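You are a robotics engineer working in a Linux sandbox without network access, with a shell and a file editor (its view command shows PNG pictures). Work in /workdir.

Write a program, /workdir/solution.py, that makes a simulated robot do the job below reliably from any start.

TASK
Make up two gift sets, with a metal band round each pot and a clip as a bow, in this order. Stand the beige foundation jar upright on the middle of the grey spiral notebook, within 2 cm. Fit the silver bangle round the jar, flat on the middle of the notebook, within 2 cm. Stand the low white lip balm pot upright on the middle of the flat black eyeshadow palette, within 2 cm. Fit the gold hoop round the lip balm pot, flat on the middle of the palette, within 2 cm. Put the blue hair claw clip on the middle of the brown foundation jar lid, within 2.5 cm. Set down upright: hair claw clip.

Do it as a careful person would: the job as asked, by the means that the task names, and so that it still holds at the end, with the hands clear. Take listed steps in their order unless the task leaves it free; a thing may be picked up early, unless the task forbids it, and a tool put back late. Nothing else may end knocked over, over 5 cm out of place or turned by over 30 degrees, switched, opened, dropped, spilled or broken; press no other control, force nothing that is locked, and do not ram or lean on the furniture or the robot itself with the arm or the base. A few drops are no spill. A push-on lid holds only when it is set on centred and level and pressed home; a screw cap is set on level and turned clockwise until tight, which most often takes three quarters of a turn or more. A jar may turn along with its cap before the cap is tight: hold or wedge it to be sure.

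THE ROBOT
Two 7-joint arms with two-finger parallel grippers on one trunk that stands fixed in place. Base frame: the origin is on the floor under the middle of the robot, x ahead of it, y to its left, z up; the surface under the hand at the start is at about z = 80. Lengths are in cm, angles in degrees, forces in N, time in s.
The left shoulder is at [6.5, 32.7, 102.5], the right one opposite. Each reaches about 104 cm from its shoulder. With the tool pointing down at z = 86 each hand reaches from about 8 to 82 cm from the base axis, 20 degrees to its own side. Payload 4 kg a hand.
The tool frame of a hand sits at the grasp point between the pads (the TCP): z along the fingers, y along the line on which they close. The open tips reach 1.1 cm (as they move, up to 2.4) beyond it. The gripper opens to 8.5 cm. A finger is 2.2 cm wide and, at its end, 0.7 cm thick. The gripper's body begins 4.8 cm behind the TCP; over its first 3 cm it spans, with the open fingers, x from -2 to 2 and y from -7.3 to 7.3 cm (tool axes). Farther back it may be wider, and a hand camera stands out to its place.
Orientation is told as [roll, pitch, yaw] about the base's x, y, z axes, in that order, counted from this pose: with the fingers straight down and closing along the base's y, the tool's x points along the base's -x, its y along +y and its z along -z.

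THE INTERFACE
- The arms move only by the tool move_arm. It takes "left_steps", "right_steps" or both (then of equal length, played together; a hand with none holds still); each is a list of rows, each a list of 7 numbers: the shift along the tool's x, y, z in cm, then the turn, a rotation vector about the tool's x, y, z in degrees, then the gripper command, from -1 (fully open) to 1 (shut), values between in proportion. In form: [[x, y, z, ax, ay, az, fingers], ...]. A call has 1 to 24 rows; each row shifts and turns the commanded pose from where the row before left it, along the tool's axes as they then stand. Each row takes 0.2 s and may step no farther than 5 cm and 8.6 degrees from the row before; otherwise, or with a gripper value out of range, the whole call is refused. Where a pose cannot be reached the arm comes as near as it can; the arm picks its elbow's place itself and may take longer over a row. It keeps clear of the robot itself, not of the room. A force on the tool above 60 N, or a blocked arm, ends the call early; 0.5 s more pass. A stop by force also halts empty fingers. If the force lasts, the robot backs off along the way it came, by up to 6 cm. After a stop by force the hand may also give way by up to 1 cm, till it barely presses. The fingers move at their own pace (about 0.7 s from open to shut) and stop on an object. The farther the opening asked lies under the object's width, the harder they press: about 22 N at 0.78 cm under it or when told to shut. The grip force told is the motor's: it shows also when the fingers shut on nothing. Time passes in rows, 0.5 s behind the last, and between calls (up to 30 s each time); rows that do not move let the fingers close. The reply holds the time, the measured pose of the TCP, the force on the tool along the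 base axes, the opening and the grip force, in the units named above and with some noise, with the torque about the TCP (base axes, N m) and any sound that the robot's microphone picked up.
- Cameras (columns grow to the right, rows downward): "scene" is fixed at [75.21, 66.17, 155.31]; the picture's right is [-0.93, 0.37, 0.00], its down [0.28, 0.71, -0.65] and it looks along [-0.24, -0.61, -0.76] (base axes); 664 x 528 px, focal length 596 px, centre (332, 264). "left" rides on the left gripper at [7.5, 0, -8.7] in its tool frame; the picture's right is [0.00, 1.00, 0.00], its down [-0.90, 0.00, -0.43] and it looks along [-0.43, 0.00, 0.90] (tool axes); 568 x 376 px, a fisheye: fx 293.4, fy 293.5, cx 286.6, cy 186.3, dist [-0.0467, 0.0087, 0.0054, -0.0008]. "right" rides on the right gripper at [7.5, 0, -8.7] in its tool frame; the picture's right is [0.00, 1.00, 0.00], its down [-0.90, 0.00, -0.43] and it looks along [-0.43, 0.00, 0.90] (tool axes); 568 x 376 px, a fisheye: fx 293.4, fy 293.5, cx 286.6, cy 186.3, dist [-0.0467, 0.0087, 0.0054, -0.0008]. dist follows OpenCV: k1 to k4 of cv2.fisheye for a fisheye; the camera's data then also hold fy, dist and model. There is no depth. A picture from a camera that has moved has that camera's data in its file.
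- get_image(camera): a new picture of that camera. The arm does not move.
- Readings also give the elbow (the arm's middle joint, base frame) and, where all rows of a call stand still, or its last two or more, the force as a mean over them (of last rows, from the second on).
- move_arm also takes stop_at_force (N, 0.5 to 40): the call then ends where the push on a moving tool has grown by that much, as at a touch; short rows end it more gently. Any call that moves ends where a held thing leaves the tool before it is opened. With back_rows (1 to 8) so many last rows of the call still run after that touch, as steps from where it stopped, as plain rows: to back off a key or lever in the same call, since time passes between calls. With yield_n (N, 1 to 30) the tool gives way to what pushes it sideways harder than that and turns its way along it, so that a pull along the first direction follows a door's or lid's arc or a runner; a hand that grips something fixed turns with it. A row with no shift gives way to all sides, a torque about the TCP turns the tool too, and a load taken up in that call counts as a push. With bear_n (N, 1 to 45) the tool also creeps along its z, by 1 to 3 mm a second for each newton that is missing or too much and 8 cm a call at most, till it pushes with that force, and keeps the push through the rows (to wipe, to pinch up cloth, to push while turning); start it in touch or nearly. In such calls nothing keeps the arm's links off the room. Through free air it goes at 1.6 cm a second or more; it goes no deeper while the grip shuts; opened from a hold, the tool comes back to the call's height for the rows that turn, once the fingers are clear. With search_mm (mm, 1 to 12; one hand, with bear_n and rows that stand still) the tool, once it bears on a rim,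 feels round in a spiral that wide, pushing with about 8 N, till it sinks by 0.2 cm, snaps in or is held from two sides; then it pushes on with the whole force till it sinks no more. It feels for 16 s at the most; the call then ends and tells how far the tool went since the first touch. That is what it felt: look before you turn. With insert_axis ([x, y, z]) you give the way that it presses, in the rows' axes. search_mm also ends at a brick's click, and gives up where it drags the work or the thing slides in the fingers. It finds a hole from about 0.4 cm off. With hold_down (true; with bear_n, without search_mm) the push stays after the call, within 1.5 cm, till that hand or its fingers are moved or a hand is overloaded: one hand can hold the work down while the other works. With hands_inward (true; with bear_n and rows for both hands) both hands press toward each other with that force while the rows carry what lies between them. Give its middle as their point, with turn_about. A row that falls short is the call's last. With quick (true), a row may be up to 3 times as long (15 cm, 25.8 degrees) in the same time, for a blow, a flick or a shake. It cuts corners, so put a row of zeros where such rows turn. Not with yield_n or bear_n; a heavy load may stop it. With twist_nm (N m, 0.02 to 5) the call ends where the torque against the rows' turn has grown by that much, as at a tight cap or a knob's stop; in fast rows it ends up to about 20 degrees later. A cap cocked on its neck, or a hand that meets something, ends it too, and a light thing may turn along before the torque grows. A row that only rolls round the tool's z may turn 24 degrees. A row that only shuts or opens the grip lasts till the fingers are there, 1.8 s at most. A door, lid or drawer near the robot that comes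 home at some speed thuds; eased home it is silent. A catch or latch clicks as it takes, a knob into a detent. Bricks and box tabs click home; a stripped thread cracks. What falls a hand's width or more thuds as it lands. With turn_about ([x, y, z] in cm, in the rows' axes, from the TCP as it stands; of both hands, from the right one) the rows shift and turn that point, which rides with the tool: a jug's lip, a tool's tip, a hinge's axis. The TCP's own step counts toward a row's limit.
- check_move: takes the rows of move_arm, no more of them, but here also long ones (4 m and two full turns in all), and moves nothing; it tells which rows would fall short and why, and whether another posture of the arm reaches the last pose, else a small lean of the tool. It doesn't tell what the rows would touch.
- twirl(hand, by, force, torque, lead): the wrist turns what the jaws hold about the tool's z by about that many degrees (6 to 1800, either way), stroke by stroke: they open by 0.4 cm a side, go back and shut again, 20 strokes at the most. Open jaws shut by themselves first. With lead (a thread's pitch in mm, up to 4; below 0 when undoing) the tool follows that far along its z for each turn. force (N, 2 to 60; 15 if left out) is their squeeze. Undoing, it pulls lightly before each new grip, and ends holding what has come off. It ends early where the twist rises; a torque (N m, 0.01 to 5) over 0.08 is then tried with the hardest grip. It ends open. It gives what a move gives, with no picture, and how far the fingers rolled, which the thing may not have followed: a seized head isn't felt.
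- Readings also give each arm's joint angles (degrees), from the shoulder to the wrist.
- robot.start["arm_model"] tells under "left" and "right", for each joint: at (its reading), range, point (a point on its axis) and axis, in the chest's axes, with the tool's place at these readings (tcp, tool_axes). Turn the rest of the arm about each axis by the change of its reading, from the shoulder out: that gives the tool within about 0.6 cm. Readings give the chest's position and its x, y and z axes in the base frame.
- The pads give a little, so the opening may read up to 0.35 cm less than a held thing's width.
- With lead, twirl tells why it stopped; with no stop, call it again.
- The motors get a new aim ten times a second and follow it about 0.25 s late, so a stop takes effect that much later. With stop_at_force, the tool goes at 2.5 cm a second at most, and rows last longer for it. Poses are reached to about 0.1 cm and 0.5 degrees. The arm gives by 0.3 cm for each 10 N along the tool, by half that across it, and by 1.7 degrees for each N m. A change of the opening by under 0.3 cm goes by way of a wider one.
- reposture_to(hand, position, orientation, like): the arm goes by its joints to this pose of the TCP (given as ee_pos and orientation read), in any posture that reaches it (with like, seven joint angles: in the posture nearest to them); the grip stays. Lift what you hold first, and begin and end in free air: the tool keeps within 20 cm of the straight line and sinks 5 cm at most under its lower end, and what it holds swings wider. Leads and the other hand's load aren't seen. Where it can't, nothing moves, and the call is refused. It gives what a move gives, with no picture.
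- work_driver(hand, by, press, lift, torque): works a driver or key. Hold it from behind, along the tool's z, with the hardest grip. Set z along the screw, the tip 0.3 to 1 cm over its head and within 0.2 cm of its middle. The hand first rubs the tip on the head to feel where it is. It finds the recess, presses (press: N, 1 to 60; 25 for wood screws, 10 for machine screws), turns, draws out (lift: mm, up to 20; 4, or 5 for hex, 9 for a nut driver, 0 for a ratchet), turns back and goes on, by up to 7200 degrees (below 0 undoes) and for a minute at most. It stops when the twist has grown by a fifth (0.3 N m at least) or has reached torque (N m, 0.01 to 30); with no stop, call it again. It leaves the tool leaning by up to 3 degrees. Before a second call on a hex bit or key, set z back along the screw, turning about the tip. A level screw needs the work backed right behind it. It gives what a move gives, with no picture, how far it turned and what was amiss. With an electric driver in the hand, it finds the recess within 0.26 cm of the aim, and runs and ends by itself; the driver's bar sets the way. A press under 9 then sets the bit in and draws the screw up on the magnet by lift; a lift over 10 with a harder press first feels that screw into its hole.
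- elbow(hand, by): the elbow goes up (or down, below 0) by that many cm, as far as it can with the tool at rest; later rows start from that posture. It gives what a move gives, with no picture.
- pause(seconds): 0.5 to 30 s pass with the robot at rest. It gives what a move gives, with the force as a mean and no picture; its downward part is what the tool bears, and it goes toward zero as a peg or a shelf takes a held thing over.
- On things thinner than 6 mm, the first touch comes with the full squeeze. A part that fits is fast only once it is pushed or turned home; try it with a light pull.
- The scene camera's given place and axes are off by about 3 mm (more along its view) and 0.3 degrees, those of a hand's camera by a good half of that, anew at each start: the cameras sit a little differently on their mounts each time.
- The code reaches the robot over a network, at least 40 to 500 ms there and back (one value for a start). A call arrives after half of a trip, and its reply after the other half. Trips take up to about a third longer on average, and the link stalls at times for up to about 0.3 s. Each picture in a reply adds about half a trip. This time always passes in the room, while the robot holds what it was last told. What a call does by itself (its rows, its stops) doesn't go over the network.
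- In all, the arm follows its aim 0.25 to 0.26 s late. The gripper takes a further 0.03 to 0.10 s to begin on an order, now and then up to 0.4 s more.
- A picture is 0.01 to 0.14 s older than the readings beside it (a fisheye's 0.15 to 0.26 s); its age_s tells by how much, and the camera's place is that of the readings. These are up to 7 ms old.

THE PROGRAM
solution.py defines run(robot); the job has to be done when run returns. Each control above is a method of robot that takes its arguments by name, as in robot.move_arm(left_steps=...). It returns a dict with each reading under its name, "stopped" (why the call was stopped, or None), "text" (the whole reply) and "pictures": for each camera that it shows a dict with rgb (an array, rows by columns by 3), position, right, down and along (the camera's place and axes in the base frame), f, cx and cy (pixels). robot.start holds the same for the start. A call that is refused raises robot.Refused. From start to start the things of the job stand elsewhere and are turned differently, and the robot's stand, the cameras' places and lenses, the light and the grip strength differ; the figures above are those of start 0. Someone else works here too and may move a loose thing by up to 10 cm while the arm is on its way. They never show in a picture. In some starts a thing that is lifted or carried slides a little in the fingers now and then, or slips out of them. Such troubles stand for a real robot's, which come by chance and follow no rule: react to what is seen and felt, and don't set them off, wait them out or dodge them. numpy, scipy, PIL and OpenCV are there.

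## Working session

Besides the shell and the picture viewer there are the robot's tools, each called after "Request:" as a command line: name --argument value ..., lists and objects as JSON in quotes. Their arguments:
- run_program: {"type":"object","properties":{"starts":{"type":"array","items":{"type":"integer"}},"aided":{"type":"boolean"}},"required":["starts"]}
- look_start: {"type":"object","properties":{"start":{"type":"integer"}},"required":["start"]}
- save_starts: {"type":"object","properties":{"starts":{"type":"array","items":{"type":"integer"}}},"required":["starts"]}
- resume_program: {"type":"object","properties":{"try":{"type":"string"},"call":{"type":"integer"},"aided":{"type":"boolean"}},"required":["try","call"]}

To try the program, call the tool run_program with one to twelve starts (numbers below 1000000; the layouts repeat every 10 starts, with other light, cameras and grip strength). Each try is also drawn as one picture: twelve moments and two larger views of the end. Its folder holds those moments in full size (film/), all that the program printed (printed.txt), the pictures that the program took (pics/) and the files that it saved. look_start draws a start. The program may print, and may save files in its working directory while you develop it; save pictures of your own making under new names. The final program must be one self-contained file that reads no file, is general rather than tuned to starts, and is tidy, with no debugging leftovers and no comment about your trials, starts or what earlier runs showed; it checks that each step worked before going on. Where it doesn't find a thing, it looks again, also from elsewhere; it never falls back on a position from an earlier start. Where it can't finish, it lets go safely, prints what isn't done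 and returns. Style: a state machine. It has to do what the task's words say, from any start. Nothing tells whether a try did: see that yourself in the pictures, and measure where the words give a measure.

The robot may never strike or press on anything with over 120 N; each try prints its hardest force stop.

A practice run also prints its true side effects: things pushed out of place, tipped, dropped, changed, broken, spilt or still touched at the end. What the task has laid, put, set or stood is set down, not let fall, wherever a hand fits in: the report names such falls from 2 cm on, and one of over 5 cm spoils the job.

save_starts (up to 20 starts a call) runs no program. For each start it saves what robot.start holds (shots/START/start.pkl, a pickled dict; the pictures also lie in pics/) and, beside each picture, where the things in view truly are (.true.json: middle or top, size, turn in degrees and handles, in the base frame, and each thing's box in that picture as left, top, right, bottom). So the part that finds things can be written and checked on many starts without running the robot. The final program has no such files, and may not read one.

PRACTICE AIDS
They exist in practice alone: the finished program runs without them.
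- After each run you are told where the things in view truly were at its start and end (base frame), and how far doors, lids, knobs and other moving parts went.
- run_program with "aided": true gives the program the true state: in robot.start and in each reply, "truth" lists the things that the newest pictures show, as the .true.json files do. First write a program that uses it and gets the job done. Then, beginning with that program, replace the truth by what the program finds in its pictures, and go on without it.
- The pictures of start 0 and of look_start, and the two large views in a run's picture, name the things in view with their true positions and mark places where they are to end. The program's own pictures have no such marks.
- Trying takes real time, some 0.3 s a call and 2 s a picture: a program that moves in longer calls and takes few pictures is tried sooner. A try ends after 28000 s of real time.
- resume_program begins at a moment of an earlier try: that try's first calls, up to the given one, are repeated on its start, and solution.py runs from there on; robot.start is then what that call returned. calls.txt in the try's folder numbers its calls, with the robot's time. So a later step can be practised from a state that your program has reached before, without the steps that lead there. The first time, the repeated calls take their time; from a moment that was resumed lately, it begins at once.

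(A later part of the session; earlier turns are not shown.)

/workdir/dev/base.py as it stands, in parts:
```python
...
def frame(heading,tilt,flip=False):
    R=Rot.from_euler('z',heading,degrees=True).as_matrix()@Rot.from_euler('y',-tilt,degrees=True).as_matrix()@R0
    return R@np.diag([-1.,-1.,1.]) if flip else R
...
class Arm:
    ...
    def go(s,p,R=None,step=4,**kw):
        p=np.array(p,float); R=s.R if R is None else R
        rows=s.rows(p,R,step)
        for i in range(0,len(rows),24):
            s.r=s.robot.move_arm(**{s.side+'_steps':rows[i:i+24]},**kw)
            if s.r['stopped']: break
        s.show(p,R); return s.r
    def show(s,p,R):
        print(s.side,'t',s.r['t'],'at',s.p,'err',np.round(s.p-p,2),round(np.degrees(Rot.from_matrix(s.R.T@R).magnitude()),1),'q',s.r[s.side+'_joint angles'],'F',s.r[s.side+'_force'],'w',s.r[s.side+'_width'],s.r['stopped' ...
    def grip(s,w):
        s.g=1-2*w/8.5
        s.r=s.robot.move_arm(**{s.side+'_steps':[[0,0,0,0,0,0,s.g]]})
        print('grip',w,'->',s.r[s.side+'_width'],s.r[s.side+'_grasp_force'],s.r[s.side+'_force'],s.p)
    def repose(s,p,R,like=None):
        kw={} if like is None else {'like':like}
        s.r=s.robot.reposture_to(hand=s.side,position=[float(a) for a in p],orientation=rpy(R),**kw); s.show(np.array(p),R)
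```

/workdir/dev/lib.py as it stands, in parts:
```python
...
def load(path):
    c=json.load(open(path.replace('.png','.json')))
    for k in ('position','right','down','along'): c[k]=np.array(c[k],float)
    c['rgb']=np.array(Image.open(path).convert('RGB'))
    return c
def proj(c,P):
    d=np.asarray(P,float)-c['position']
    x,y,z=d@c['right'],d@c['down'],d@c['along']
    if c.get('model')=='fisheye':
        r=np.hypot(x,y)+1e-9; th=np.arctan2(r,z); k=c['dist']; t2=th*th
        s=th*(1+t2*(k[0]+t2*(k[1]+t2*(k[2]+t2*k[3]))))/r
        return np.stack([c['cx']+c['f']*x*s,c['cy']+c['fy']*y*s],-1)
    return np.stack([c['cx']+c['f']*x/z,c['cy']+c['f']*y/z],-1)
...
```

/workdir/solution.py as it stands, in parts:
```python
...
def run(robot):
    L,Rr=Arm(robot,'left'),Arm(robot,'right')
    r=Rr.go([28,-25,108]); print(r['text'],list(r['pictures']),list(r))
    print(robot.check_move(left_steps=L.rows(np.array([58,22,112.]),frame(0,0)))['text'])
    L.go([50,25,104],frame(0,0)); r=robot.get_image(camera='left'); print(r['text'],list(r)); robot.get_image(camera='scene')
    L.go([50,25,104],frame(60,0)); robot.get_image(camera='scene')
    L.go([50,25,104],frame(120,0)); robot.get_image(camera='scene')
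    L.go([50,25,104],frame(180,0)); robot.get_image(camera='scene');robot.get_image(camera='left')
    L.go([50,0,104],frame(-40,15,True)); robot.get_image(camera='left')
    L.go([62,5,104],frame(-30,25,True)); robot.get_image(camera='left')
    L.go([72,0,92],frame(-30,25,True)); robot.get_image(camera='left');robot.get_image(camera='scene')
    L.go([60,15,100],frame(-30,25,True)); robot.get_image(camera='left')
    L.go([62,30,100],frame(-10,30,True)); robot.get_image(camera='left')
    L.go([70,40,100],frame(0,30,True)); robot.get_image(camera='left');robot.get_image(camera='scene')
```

View /workdir/v/a.png

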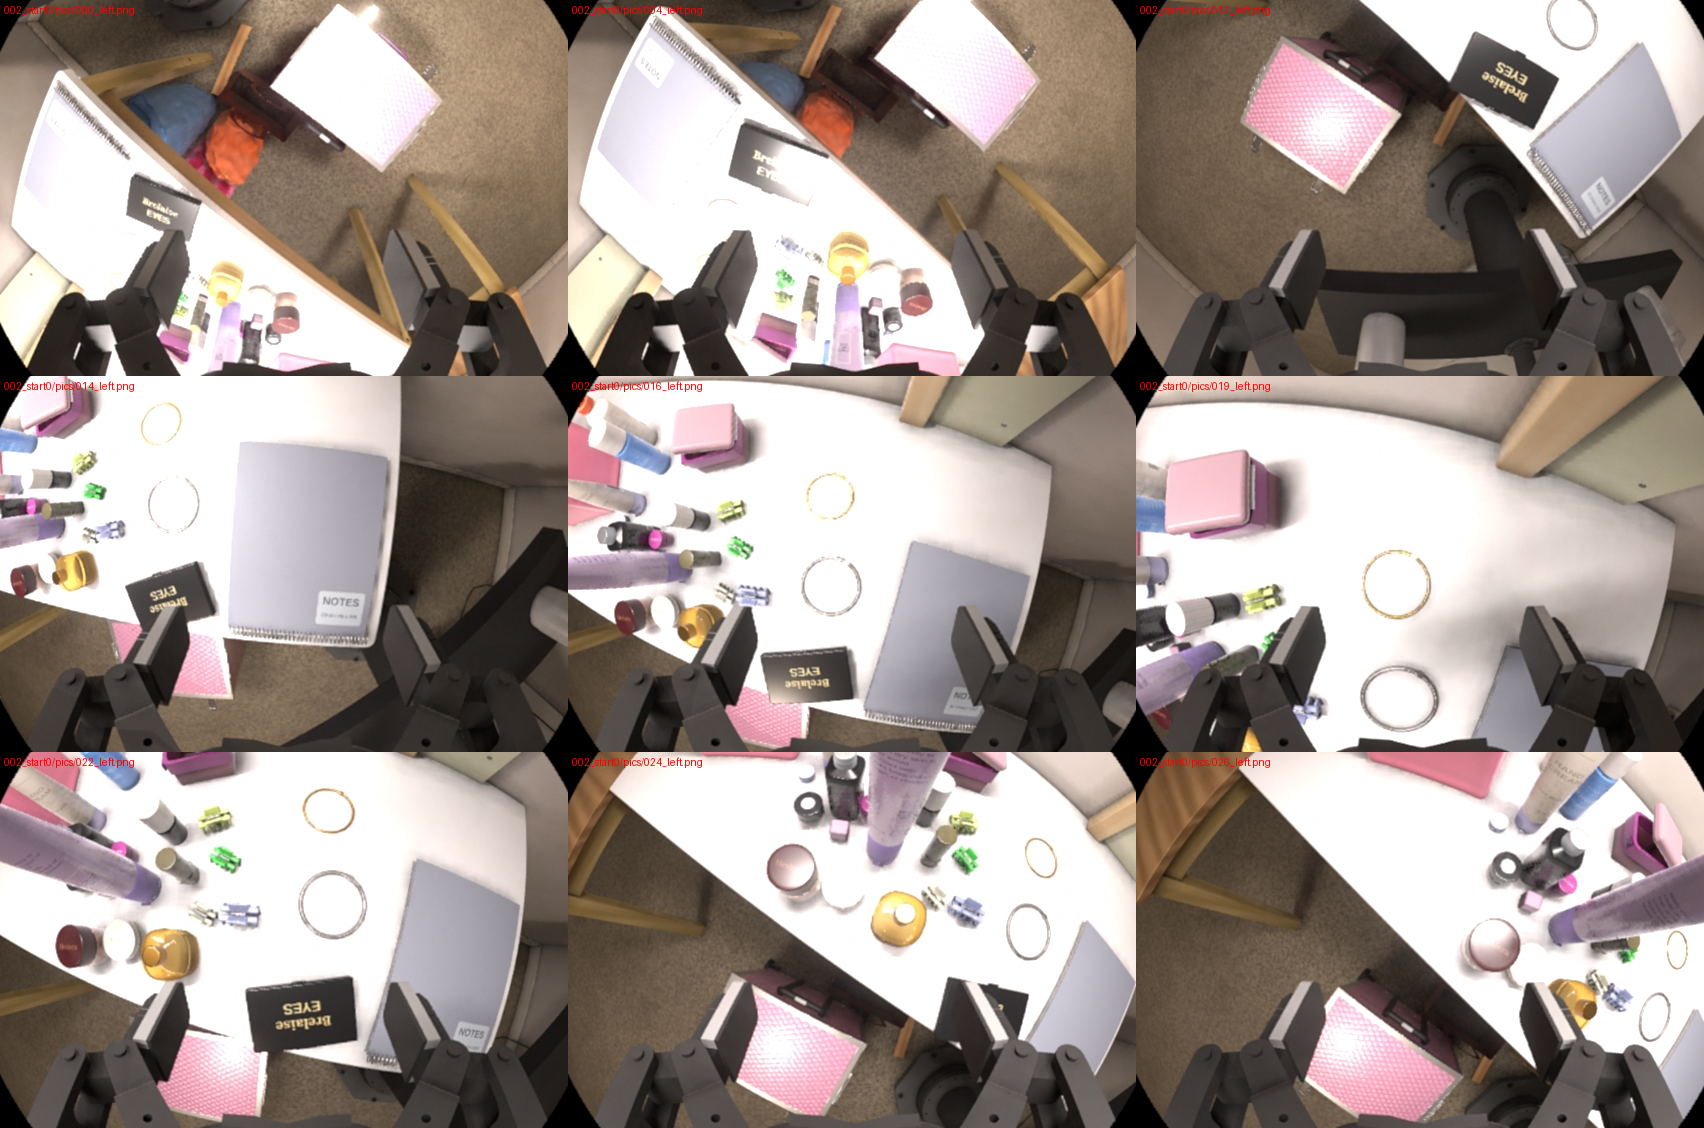

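View /workdir/v/b.png

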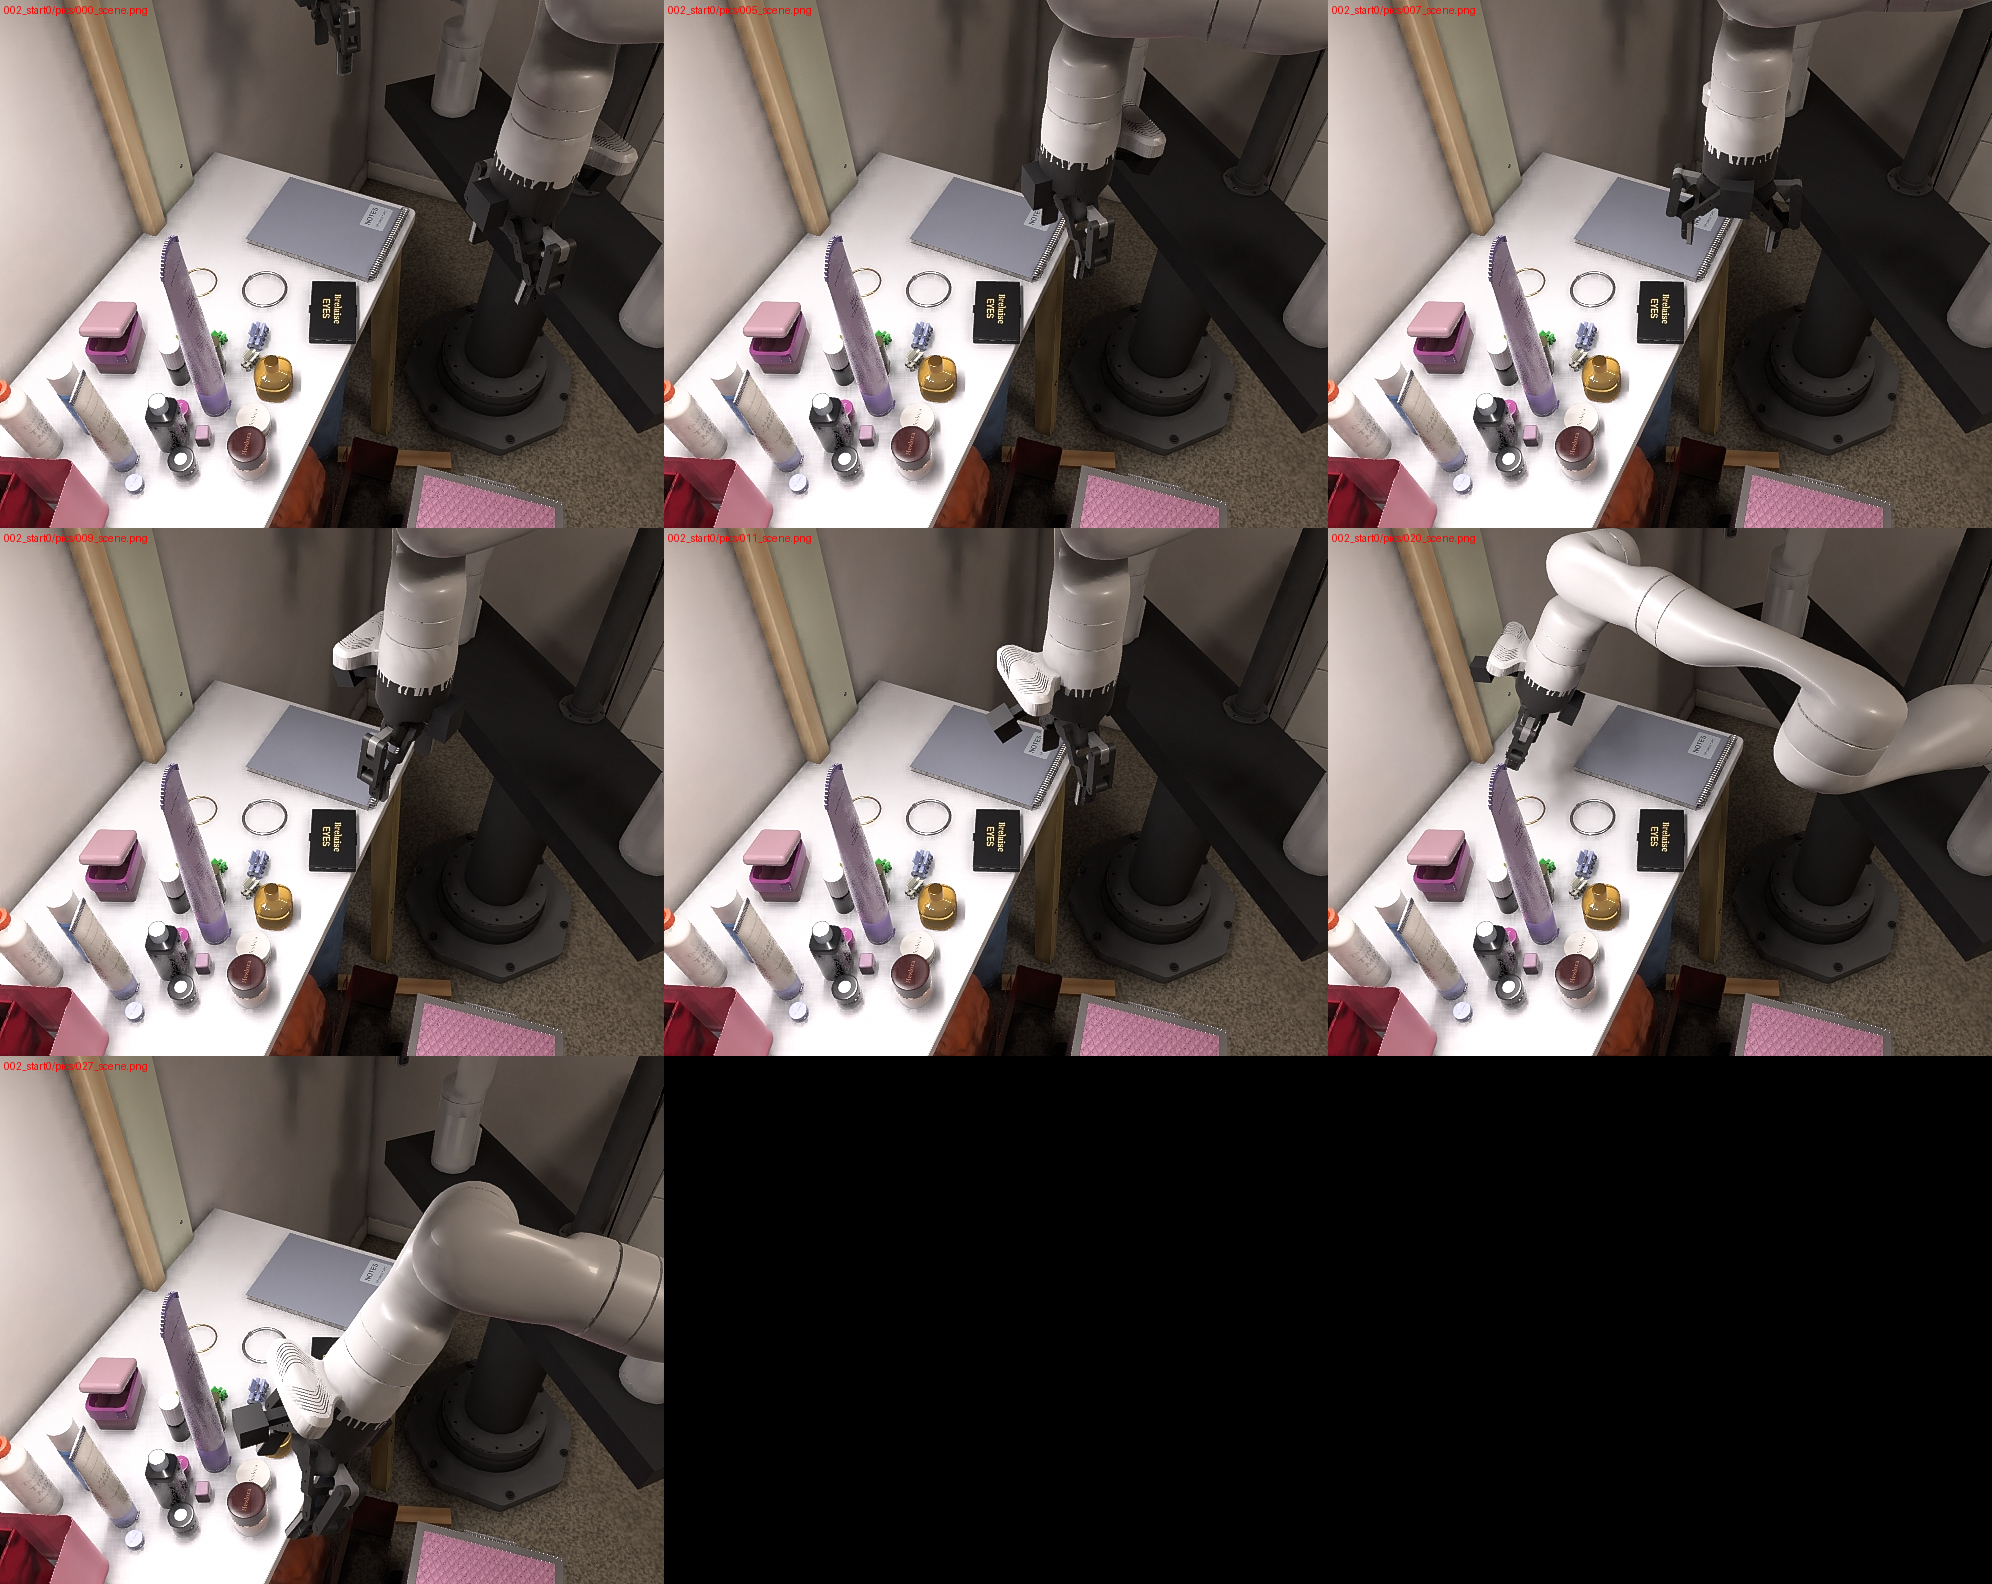

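```bash
cd /workdir; cat dev/base.py > solution.py; cat >> solution.py <<'EOF'
def run(robot):
    L,Rr=Arm(robot,'left'),Arm(robot,'right')
    r=Rr.go([28,-28,108])
    L.repose([42,33,108],frame(0,15,True),[0,10,0,90,0,60,0])
    c=robot.start['pictures']['scene']
    p=c['position']+48*c['along']+8*c['down']-3*c['right']
    print('p',p)
    log=[]
    for name,R in (('side',np.stack([-c['right'],c['along'],c['down']],1)),('front',np.stack([-c['along'],-c['right'],c['down']],1))):
        print(np.linalg.det(R))
        if np.linalg.det(R)<0: R[:,1]*=-1
        L.go(p,R); L.r=robot.pause(seconds=1.0); L.show(p,R)
        for w in ((8.5,) if name=='side' else (8.5,7.4,6.0,4.7,3.5,0)):
            L.grip(w); L.r=robot.pause(seconds=0.5); print(L.r['left_width']); pic=robot.get_image(camera='scene')['pictures']['scene']; log.append((name,w,L.p,L.R,pic))
    pickle.dump(log,open('geo.pkl','wb'))
    L.grip(8.5)
    L.go([45,28,108],frame(-10,20,True))
    L.go([60,3,100],frame(-30,20,True))
    L.go([68,-6,92],frame(-30,20,True))
    for i in range(3):
        L.r=robot.pause(seconds=0.5); L.show(np.array([68,-6,92]),frame(-30,20,True))
    for tilt in (20,):
      for w in (8.5,7.4,6.0,4.7,2.5):
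        L.grip(w)
        L.go([68,-6,84],frame(-30,tilt,True)); L.r=robot.pause(seconds=0.5)
        L.go([68,-6,80.5],frame(-30,tilt,True),step=0.2,stop_at_force=3)
        L.r=robot.pause(seconds=0.5); L.show(L.p,L.R)
        L.go([68,-6,85],frame(-30,tilt,True))
EOF
```

```text
(no output)
```

Request:
run_program --starts '[2]' --aided true

```text
start 2: the program ran to its end; ended at 91 s after 64 calls; force stops 0; side effects: none; picture: runs/003_start2/film.png
truly, at the start (base frame, cm): foundation jar middle [77.0, 30.3, 82.8], turned -120.0 degrees; spiral notebook middle [52.0, -5.2, 80.7], turned -135.0 degrees; bangle middle [71.0, 3.4, 80.2], turned 124.0 degrees; lip balm pot middle [75.1, 25.7, 81.1], turned -125.0 degrees; eyeshadow palette middle [57.6, 9.8, 80.4], turned -46.0 degrees; hoop earring middle [80.5, -0.9, 80.2], turned 22.0 degrees; hair claw clip middle [70.1, 13.1, 81.6], turned -125.0 degrees; foundation jar lid middle [77.0, 30.3, 84.7], turned -120.0 degrees; notebook cover middle [52.7, -5.3, 81.0], turned to -0.0 degrees (shut 0.0, open 180.0); eyeshadow palette lid middle [57.6, 9.8, 81.3], turned to -0.0 degrees (shut 0.0, open 120.0); perfume bottle cap middle [70.7, 20.9, 85.9], turned -120.0 degrees
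truly, at the end (base frame, cm): foundation jar middle [77.0, 30.3, 82.8], turned -120.0 degrees; spiral notebook middle [51.9, -5.2, 80.7], turned -135.0 degrees; bangle middle [71.0, 3.4, 80.2], turned 124.0 degrees; lip balm pot middle [75.1, 25.7, 81.1], turned -125.0 degrees; eyeshadow palette middle [57.6, 9.8, 80.4], turned -46.0 degrees; hoop earring middle [80.5, -0.9, 80.2], turned 22.0 degrees; hair claw clip middle [70.1, 13.1, 81.6], turned -125.0 degrees; foundation jar lid middle [77.0, 30.3, 84.7], turned -120.0 degrees; notebook cover middle [52.6, -5.3, 81.0], turned to -0.0 degrees (shut 0.0, open 180.0); hair claw jaw middle [71.1, 12.3, 81.4], turned to -0.0 degrees (shut 0.0, open 50.0); eyeshadow palette lid middle [57.6, 9.8, 81.3], turned to -0.0 degrees (shut 0.0, open 120.0); hair claw jaw middle [76.8, 10.8, 81.0], turned to -0.0 degrees (shut 0.0, open 50.0); hair claw clip middle [76.3, 11.7, 81.3], turned -150.0 degrees; hair claw clip middle [80.6, 10.3, 81.4], turned -105.0 degrees; hair claw jaw middle [81.8, 10.0, 81.2], turned to -0.0 degrees (shut 0.0, open 50.0); hair claw jaw middle [73.0, 15.6, 80.9], turned to -0.0 degrees (shut 0.0, open 50.0)
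truly, parts that move: notebook cover turns from 0 (shut) to 180 (open) degrees: -0 at the start, -0 to -0 on the way, -0 at the end; eyeshadow palette lid turns from 0 (shut) to 120 (open) degrees: -0 at the start, -0 to -0 on the way, -0 at the end; hair claw jaw turns from 0 (shut) to 50 (open) degrees: -0 at the start, -0 to -0 on the way, -0 at the end; hair claw jaw turns from 0 (shut) to 50 (open) degrees: -0 at the start, -0 to -0 on the way, -0 at the end; hair claw jaw turns from 0 (shut) to 50 (open) degrees: -0 at the start, -0 to -0 on the way, -0 at the end; hair claw jaw turns from 0 (shut) to 50 (open) degrees: -0 at the start, -0 to -0 on the way, -0 at the end; hair claw jaw turns from 0 (shut) to 50 (open) degrees: -0 at the start, -0 to -0 on the way, -0 at the end
09 81.77] err [0. 0. 0.] 0.0 q [29.5, 56.8, -6.8, 61.5, 9.6, 42.2, -8.2] F [0.4, -0.6, -0.4] w 7.43 None
left t 66.9 at [68.04 -6.05 85.06] err [ 0.04 -0.05  0.06] 0.1 q [29.4, 54.5, -7.1, 60.1, 9.3, 45.8, -7.9] F [0.2, 0.1, 0.5] w 7.43 None
grip 6.0 -> 6.03 0.0 [-0.4, 0.6, 0.1] [68.01 -6.02 85.08]
left t 68.8 at [68.03 -5.91 83.96] err [ 0.03  0.09 -0.04] 0.1 q [29.3, 55.1, -6.9, 60.9, 9.3, 44.5, -8.0] F [0.3, 0.1, 0.0] w 6.03 None
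left t 73.1 at [68.03 -5.98 82.13] err [0.03 0.02 1.63] 0.2 q [29.5, 56.5, -6.7, 61.5, 9.4, 42.6, -8.3] F [-0.7, 1.0, 1.0] w 6.03 stopped in row 12 (left hand): the force on the tool changed by as much as was asked; the commanded pose now lies on the row's line, as far along as the tool got
left t 74.2 at [68.02 -5.98 82.13] err [0. 0. 0.] 0.0 q [29.5, 56.4, -6.7, 61.6, 9.4, 42.5, -8.2] F [-0.2, 0.1, 0.3] w 6.03 None
left t 75.4 at [67.94 -5.93 85.02] err [-0.06  0.07  0.02] 0.5 q [29.2, 54.1, -7.1, 61.1, 9.3, 44.9, -7.5] F [-0.2, 0.0, -0.3] w 6.03 None
grip 4.7 -> 4.73 0.0 [-0.8, 0.4, 1.0] [67.93 -5.94 84.93]
left t 77.3 at [67.98 -6.07 84.07] err [-0.02 -0.07  0.07] 0.3 q [29.7, 55.1, -6.6, 60.6, 9.4, 44.8, -8.1] F [-1.2, 0.1, 0.5] w 4.73 None
left t 81.5 at [68.13 -6.02 82.4 ] err [ 0.13 -0.02  1.9 ] 0.2 q [29.6, 56.4, -6.5, 61.1, 9.4, 43.1, -8.1] F [0.3, 0.6, 1.1] w 4.73 stopped in row 12 (left hand): the force on the tool changed by as much as was asked; the commanded pose now lies on the row's line, as far along as the tool got
left t 82.6 at [68.01 -6.07 82.39] err [0. 0. 0.] 0.0 q [29.7, 56.3, -6.5, 61.3, 9.5, 42.9, -8.2] F [-0.6, 0.6, 0.3] w 4.73 None
left t 83.6 at [68.1  -6.   85.02] err [0.1  0.   0.02] 0.4 q [29.3, 54.4, -7.0, 60.5, 9.0, 45.3, -7.7] F [-0.4, -0.2, -0.4] w 4.73 None
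grip 2.5 -> 2.52 0.0 [-0.5, 0.4, 0.4] [68.07 -6.05 85.03]
left t 85.6 at [68.   -5.9  84.12] err [0.   0.1  0.12] 0.4 q [29.3, 55.1, -7.0, 60.5, 9.0, 45.1, -7.6] F [0.1, 0.3, 0.6] w 2.52 None
left t 89.2 at [68.03 -5.97 82.63] err [0.03 0.03 2.13] 0.2 q [29.4, 56.0, -6.7, 61.6, 9.3, 42.8, -7.8] F [0.2, -0.8, 0.9] w 2.52 stopped in row 9 (left hand): the force on the tool changed by as much as was asked; the commanded pose now lies on the row's line, as far along as the tool got
left t 90.4 at [67.94 -5.97 82.62] err [0. 0. 0.] 0.0 q [29.5, 55.9, -6.6, 61.8, 9.3, 42.6, -7.9] F [1.2, 0.1, 0.3] w 2.52 None
left t 91.4 at [68.03 -5.97 85.08] err [0.03 0.03 0.08] 0.2 q [29.3, 54.3, -7.0, 60.4, 9.0, 45.6, -7.4] F [0.2, -0.2, -0.1] w 2.52 None
```

```bash
cd /workdir; ls runs/*; cat runs/003_start2/printed.txt
```

```text
runs/002_start0:
calls.txt
film
film.png
pics
printed.txt
solution.py

runs/003_start2:
calls.txt
film
film.png
geo.pkl
pics
printed.txt
solution.py
right t 2.0 at [ 27.93 -28.15 107.91] err [-0.07 -0.15 -0.09] 0.2 q [-13.5, -12.3, -19.1, 110.2, -4.2, 81.4, 175.4] F [0.4, 0.1, -0.2] w 8.53 None
left t 9.9 at [ 41.98  32.98 107.98] err [-0.02 -0.02 -0.02] 0.1 q [-10.2, -3.5, -9.3, 105.5, -0.9, 63.1, 1.3] F [-0.5, 0.4, 0.8] w 8.51 None
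p [ 56.9989  43.9281 104.6336]
0.99993717342
left t 11.6 at [ 57.19  43.85 104.66] err [ 0.19 -0.08  0.03] 0.5 q [0.7, 36.3, -6.0, 62.7, 30.6, 93.3, -24.4] F [0.5, -0.2, 0.1] w 8.51 None
left t 13.2 at [ 57.11  43.92 104.55] err [ 0.11 -0.01 -0.08] 0.3 q [0.8, 36.2, -6.0, 63.3, 30.8, 93.0, -24.6] F [0.2, 0.0, 0.5] w 8.51 None
grip 8.5 -> 8.51 0.1 [0.0, -0.3, -0.6] [ 57.11  43.92 104.55]
8.51
0.9999371734199999
left t 18.6 at [ 56.92  43.97 104.75] err [-0.08  0.04  0.12] 0.4 q [11.4, 35.4, 14.4, 64.8, 20.6, 88.9, -107.4] F [0.8, -0.2, -0.2] w 8.51 None
left t 20.2 at [ 56.89  44.01 104.72] err [-0.11  0.08  0.09] 0.3 q [11.2, 35.5, 14.4, 64.6, 20.5, 89.1, -107.2] F [0.4, -0.5, 0.1] w 8.51 None
grip 8.5 -> 8.51 0.0 [-0.3, 0.3, -1.0] [ 56.89  44.01 104.72]
8.51
grip 7.4 -> 7.45 0.0 [0.2, 0.5, -0.2] [ 56.89  44.01 104.72]
7.45
grip 6.0 -> 6.05 0.0 [-0.1, 0.4, 0.4] [ 56.89  44.01 104.72]
6.05
grip 4.7 -> 4.73 0.2 [0.7, 0.1, -0.2] [ 56.89  44.01 104.72]
4.73
grip 3.5 -> 3.52 0.1 [-0.8, -0.6, -0.5] [ 56.89  44.01 104.72]
3.52
grip 0 -> 0.01 16.3 [-0.3, 0.2, -0.1] [ 56.89  44.01 104.72]
0.01
grip 8.5 -> 8.52 0.1 [-0.1, -0.4, 0.3] [ 56.89  44.01 104.72]
left t 40.3 at [ 45.    28.01 108.05] err [0.   0.01 0.05] 0.4 q [4.3, -2.4, -1.6, 105.9, -1.9, 56.6, 5.3] F [-0.6, -0.4, 0.4] w 8.52 None
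left t 42.6 at [60.09  3.04 99.97] err [ 0.09  0.04 -0.03] 0.6 q [22.9, 31.2, -10.2, 76.8, 7.4, 52.8, -4.5] F [0.1, 0.7, 0.1] w 8.52 None
left t 44.9 at [68.   -5.84 92.28] err [0.   0.16 0.28] 0.6 q [28.7, 50.1, -8.4, 55.8, 8.8, 54.2, -6.7] F [0.8, 0.1, -0.1] w 8.52 None
left t 46.0 at [67.98 -5.86 92.22] err [-0.02  0.14  0.22] 0.6 q [28.7, 50.1, -8.4, 55.8, 8.8, 54.2, -6.8] F [-0.6, -0.1, 0.3] w 8.52 None
left t 47.2 at [67.98 -5.87 92.23] err [-0.02  0.13  0.23] 0.6 q [28.7, 50.1, -8.4, 55.8, 8.8, 54.2, -6.8] F [-0.7, -0.3, 0.3] w 8.52 None
left t 48.3 at [67.98 -5.86 92.23] err [-0.02  0.14  0.23] 0.6 q [28.7, 50.1, -8.4, 55.8, 8.8, 54.2, -6.8] F [1.0, 0.2, 1.2] w 8.52 None
grip 8.5 -> 8.52 0.0 [-0.4, 0.2, -0.3] [68.01 -6.   92.09]
left t 51.2 at [68.12 -5.91 84.13] err [0.12 0.09 0.13] 0.3 q [29.1, 55.1, -7.3, 60.7, 9.4, 44.7, -8.0] F [-0.5, 0.3, 0.8] w 8.52 None
left t 56.1 at [68.04 -5.99 81.38] err [0.04 0.01 0.88] 0.1 q [29.4, 57.1, -6.8, 61.8, 9.7, 41.7, -8.3] F [0.0, -0.6, 0.6] w 8.52 stopped in row 16 (left hand): the force on the tool changed by as much as was asked; the commanded pose now lies on the row's line, as far along as the tool got
left t 57.3 at [68.05 -6.01 81.38] err [0. 0. 0.] 0.0 q [29.4, 57.1, -6.8, 61.8, 9.7, 41.7, -8.3] F [-0.4, -0.3, 0.3] w 8.52 None
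left t 58.3 at [67.89 -5.99 85.05] err [-0.11  0.01  0.05] 0.1 q [29.3, 54.3, -7.2, 60.6, 9.4, 45.6, -8.0] F [-0.4, 0.1, 0.6] w 8.52 None
grip 7.4 -> 7.43 0.1 [0.6, -0.1, -0.3] [67.89 -5.99 85.06]
left t 60.3 at [67.96 -5.92 83.93] err [-0.04  0.08 -0.07] 0.0 q [29.3, 55.0, -7.0, 61.2, 9.5, 44.2, -8.0] F [0.3, 0.3, -0.2] w 7.43 None
left t 64.7 at [68.09 -6.07 81.77] err [ 0.09 -0.07  1.27] 0.0 q [29.5, 56.8, -6.8, 61.5, 9.6, 42.2, -8.2] F [0.0, -0.1, -0.5] w 7.43 stopped in row 13 (left hand): the force on the tool changed by as much as was asked; the commanded pose now lies on the row's line, as far along as the tool got
left t 65.9 at [68.09 -6.09 81.77] err [0. 0. 0.] 0.0 q [29.5, 56.8, -6.8, 61.5, 9.6, 42.2, -8.2] F [0.4, -0.6, -0.4] w 7.43 None
left t 66.9 at [68.04 -6.05 85.06] err [ 0.04 -0.05  0.06] 0.1 q [29.4, 54.5, -7.1, 60.1, 9.3, 45.8, -7.9] F [0.2, 0.1, 0.5] w 7.43 None
grip 6.0 -> 6.03 0.0 [-0.4, 0.6, 0.1] [68.01 -6.02 85.08]
left t 68.8 at [68.03 -5.91 83.96] err [ 0.03  0.09 -0.04] 0.1 q [29.3, 55.1, -6.9, 60.9, 9.3, 44.5, -8.0] F [0.3, 0.1, 0.0] w 6.03 None
left t 73.1 at [68.03 -5.98 82.13] err [0.03 0.02 1.63] 0.2 q [29.5, 56.5, -6.7, 61.5, 9.4, 42.6, -8.3] F [-0.7, 1.0, 1.0] w 6.03 stopped in row 12 (left hand): the force on the tool changed by as much as was asked; the commanded pose now lies on the row's line, as far along as the tool got
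left t 74.2 at [68.02 -5.98 82.13] err [0. 0. 0.] 0.0 q [29.5, 56.4, -6.7, 61.6, 9.4, 42.5, -8.2] F [-0.2, 0.1, 0.3] w 6.03 None
left t 75.4 at [67.94 -5.93 85.02] err [-0.06  0.07  0.02] 0.5 q [29.2, 54.1, -7.1, 61.1, 9.3, 44.9, -7.5] F [-0.2, 0.0, -0.3] w 6.03 None
grip 4.7 -> 4.73 0.0 [-0.8, 0.4, 1.0] [67.93 -5.94 84.93]
left t 77.3 at [67.98 -6.07 84.07] err [-0.02 -0.07  0.07] 0.3 q [29.7, 55.1, -6.6, 60.6, 9.4, 44.8, -8.1] F [-1.2, 0.1, 0.5] w 4.73 None
left t 81.5 at [68.13 -6.02 82.4 ] err [ 0.13 -0.02  1.9 ] 0.2 q [29.6, 56.4, -6.5, 61.1, 9.4, 43.1, -8.1] F [0.3, 0.6, 1.1] w 4.73 stopped in row 12 (left hand): the force on the tool changed by as much as was asked; the commanded pose now lies on the row's line, as far along as the tool got
left t 82.6 at [68.01 -6.07 82.39] err [0. 0. 0.] 0.0 q [29.7, 56.3, -6.5, 61.3, 9.5, 42.9, -8.2] F [-0.6, 0.6, 0.3] w 4.73 None
left t 83.6 at [68.1  -6.   85.02] err [0.1  0.   0.02] 0.4 q [29.3, 54.4, -7.0, 60.5, 9.0, 45.3, -7.7] F [-0.4, -0.2, -0.4] w 4.73 None
grip 2.5 -> 2.52 0.0 [-0.5, 0.4, 0.4] [68.07 -6.05 85.03]
left t 85.6 at [68.   -5.9  84.12] err [0.   0.1  0.12] 0.4 q [29.3, 55.1, -7.0, 60.5, 9.0, 45.1, -7.6] F [0.1, 0.3, 0.6] w 2.52 None
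left t 89.2 at [68.03 -5.97 82.63] err [0.03 0.03 2.13] 0.2 q [29.4, 56.0, -6.7, 61.6, 9.3, 42.8, -7.8] F [0.2, -0.8, 0.9] w 2.52 stopped in row 9 (left hand): the force on the tool changed by as much as was asked; the commanded pose now lies on the row's line, as far along as the tool got
left t 90.4 at [67.94 -5.97 82.62] err [0. 0. 0.] 0.0 q [29.5, 55.9, -6.6, 61.8, 9.3, 42.6, -7.9] F [1.2, 0.1, 0.3] w 2.52 None
left t 91.4 at [68.03 -5.97 85.08] err [0.03 0.03 0.08] 0.2 q [29.3, 54.3, -7.0, 60.4, 9.0, 45.6, -7.4] F [0.2, -0.2, -0.1] w 2.52 None
```

```bash
cd /workdir; python3 -c "
import sys; sys.path.insert(0,'dev')
from lib import *
log=pickle.load(open('runs/003_start2/geo.pkl','rb'))
ims=[]
for name,w,p,R,pic in log:
    if w not in (8.5,6.0,3.5): continue
    a=np.arange(-12,13,0.05); z=np.arange(-34,4,0.05)
    Z,A=np.meshgrid(z,a,indexing='ij')
    P=p+Z[...,None]*R[:,2]+A[...,None]*R[:,0 if name=='side' else 1]
    uv=proj(pic,P).astype(np.float32)
    o=cv2.remap(pic['rgb'],uv[...,0],uv[...,1],cv2.INTER_CUBIC)
    o=(255*(o/255.)**0.55).astype(np.uint8)
    for v in range(-12,13,2):
        cv2.line(o,(int((v+12)*20),0),(int((v+12)*20),760),(0,200,0) if v else (255,0,0),1); cv2.putText(o,str(v),(int((v+12)*20)+1,755),0,0.4,(255,0,0),1)
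    for v in range(-34,4,2):
        cv2.line(o,(0,int((v+34)*20)),(500,int((v+34)*20)),(0,200,0) if v else (255,0,0),1); cv2.putText(o,str(v),(1,int((v+34)*20)-1),0,0.4,(255,0,0),1)
    ims.append(o[250:])
Image.fromarray(np.vstack([np.hstack(ims[:2]),np.hstack(ims[2:])])).resize((1500,1530),Image.LANCZOS).save('v/a.png')
"
```

```text
(no output)
```

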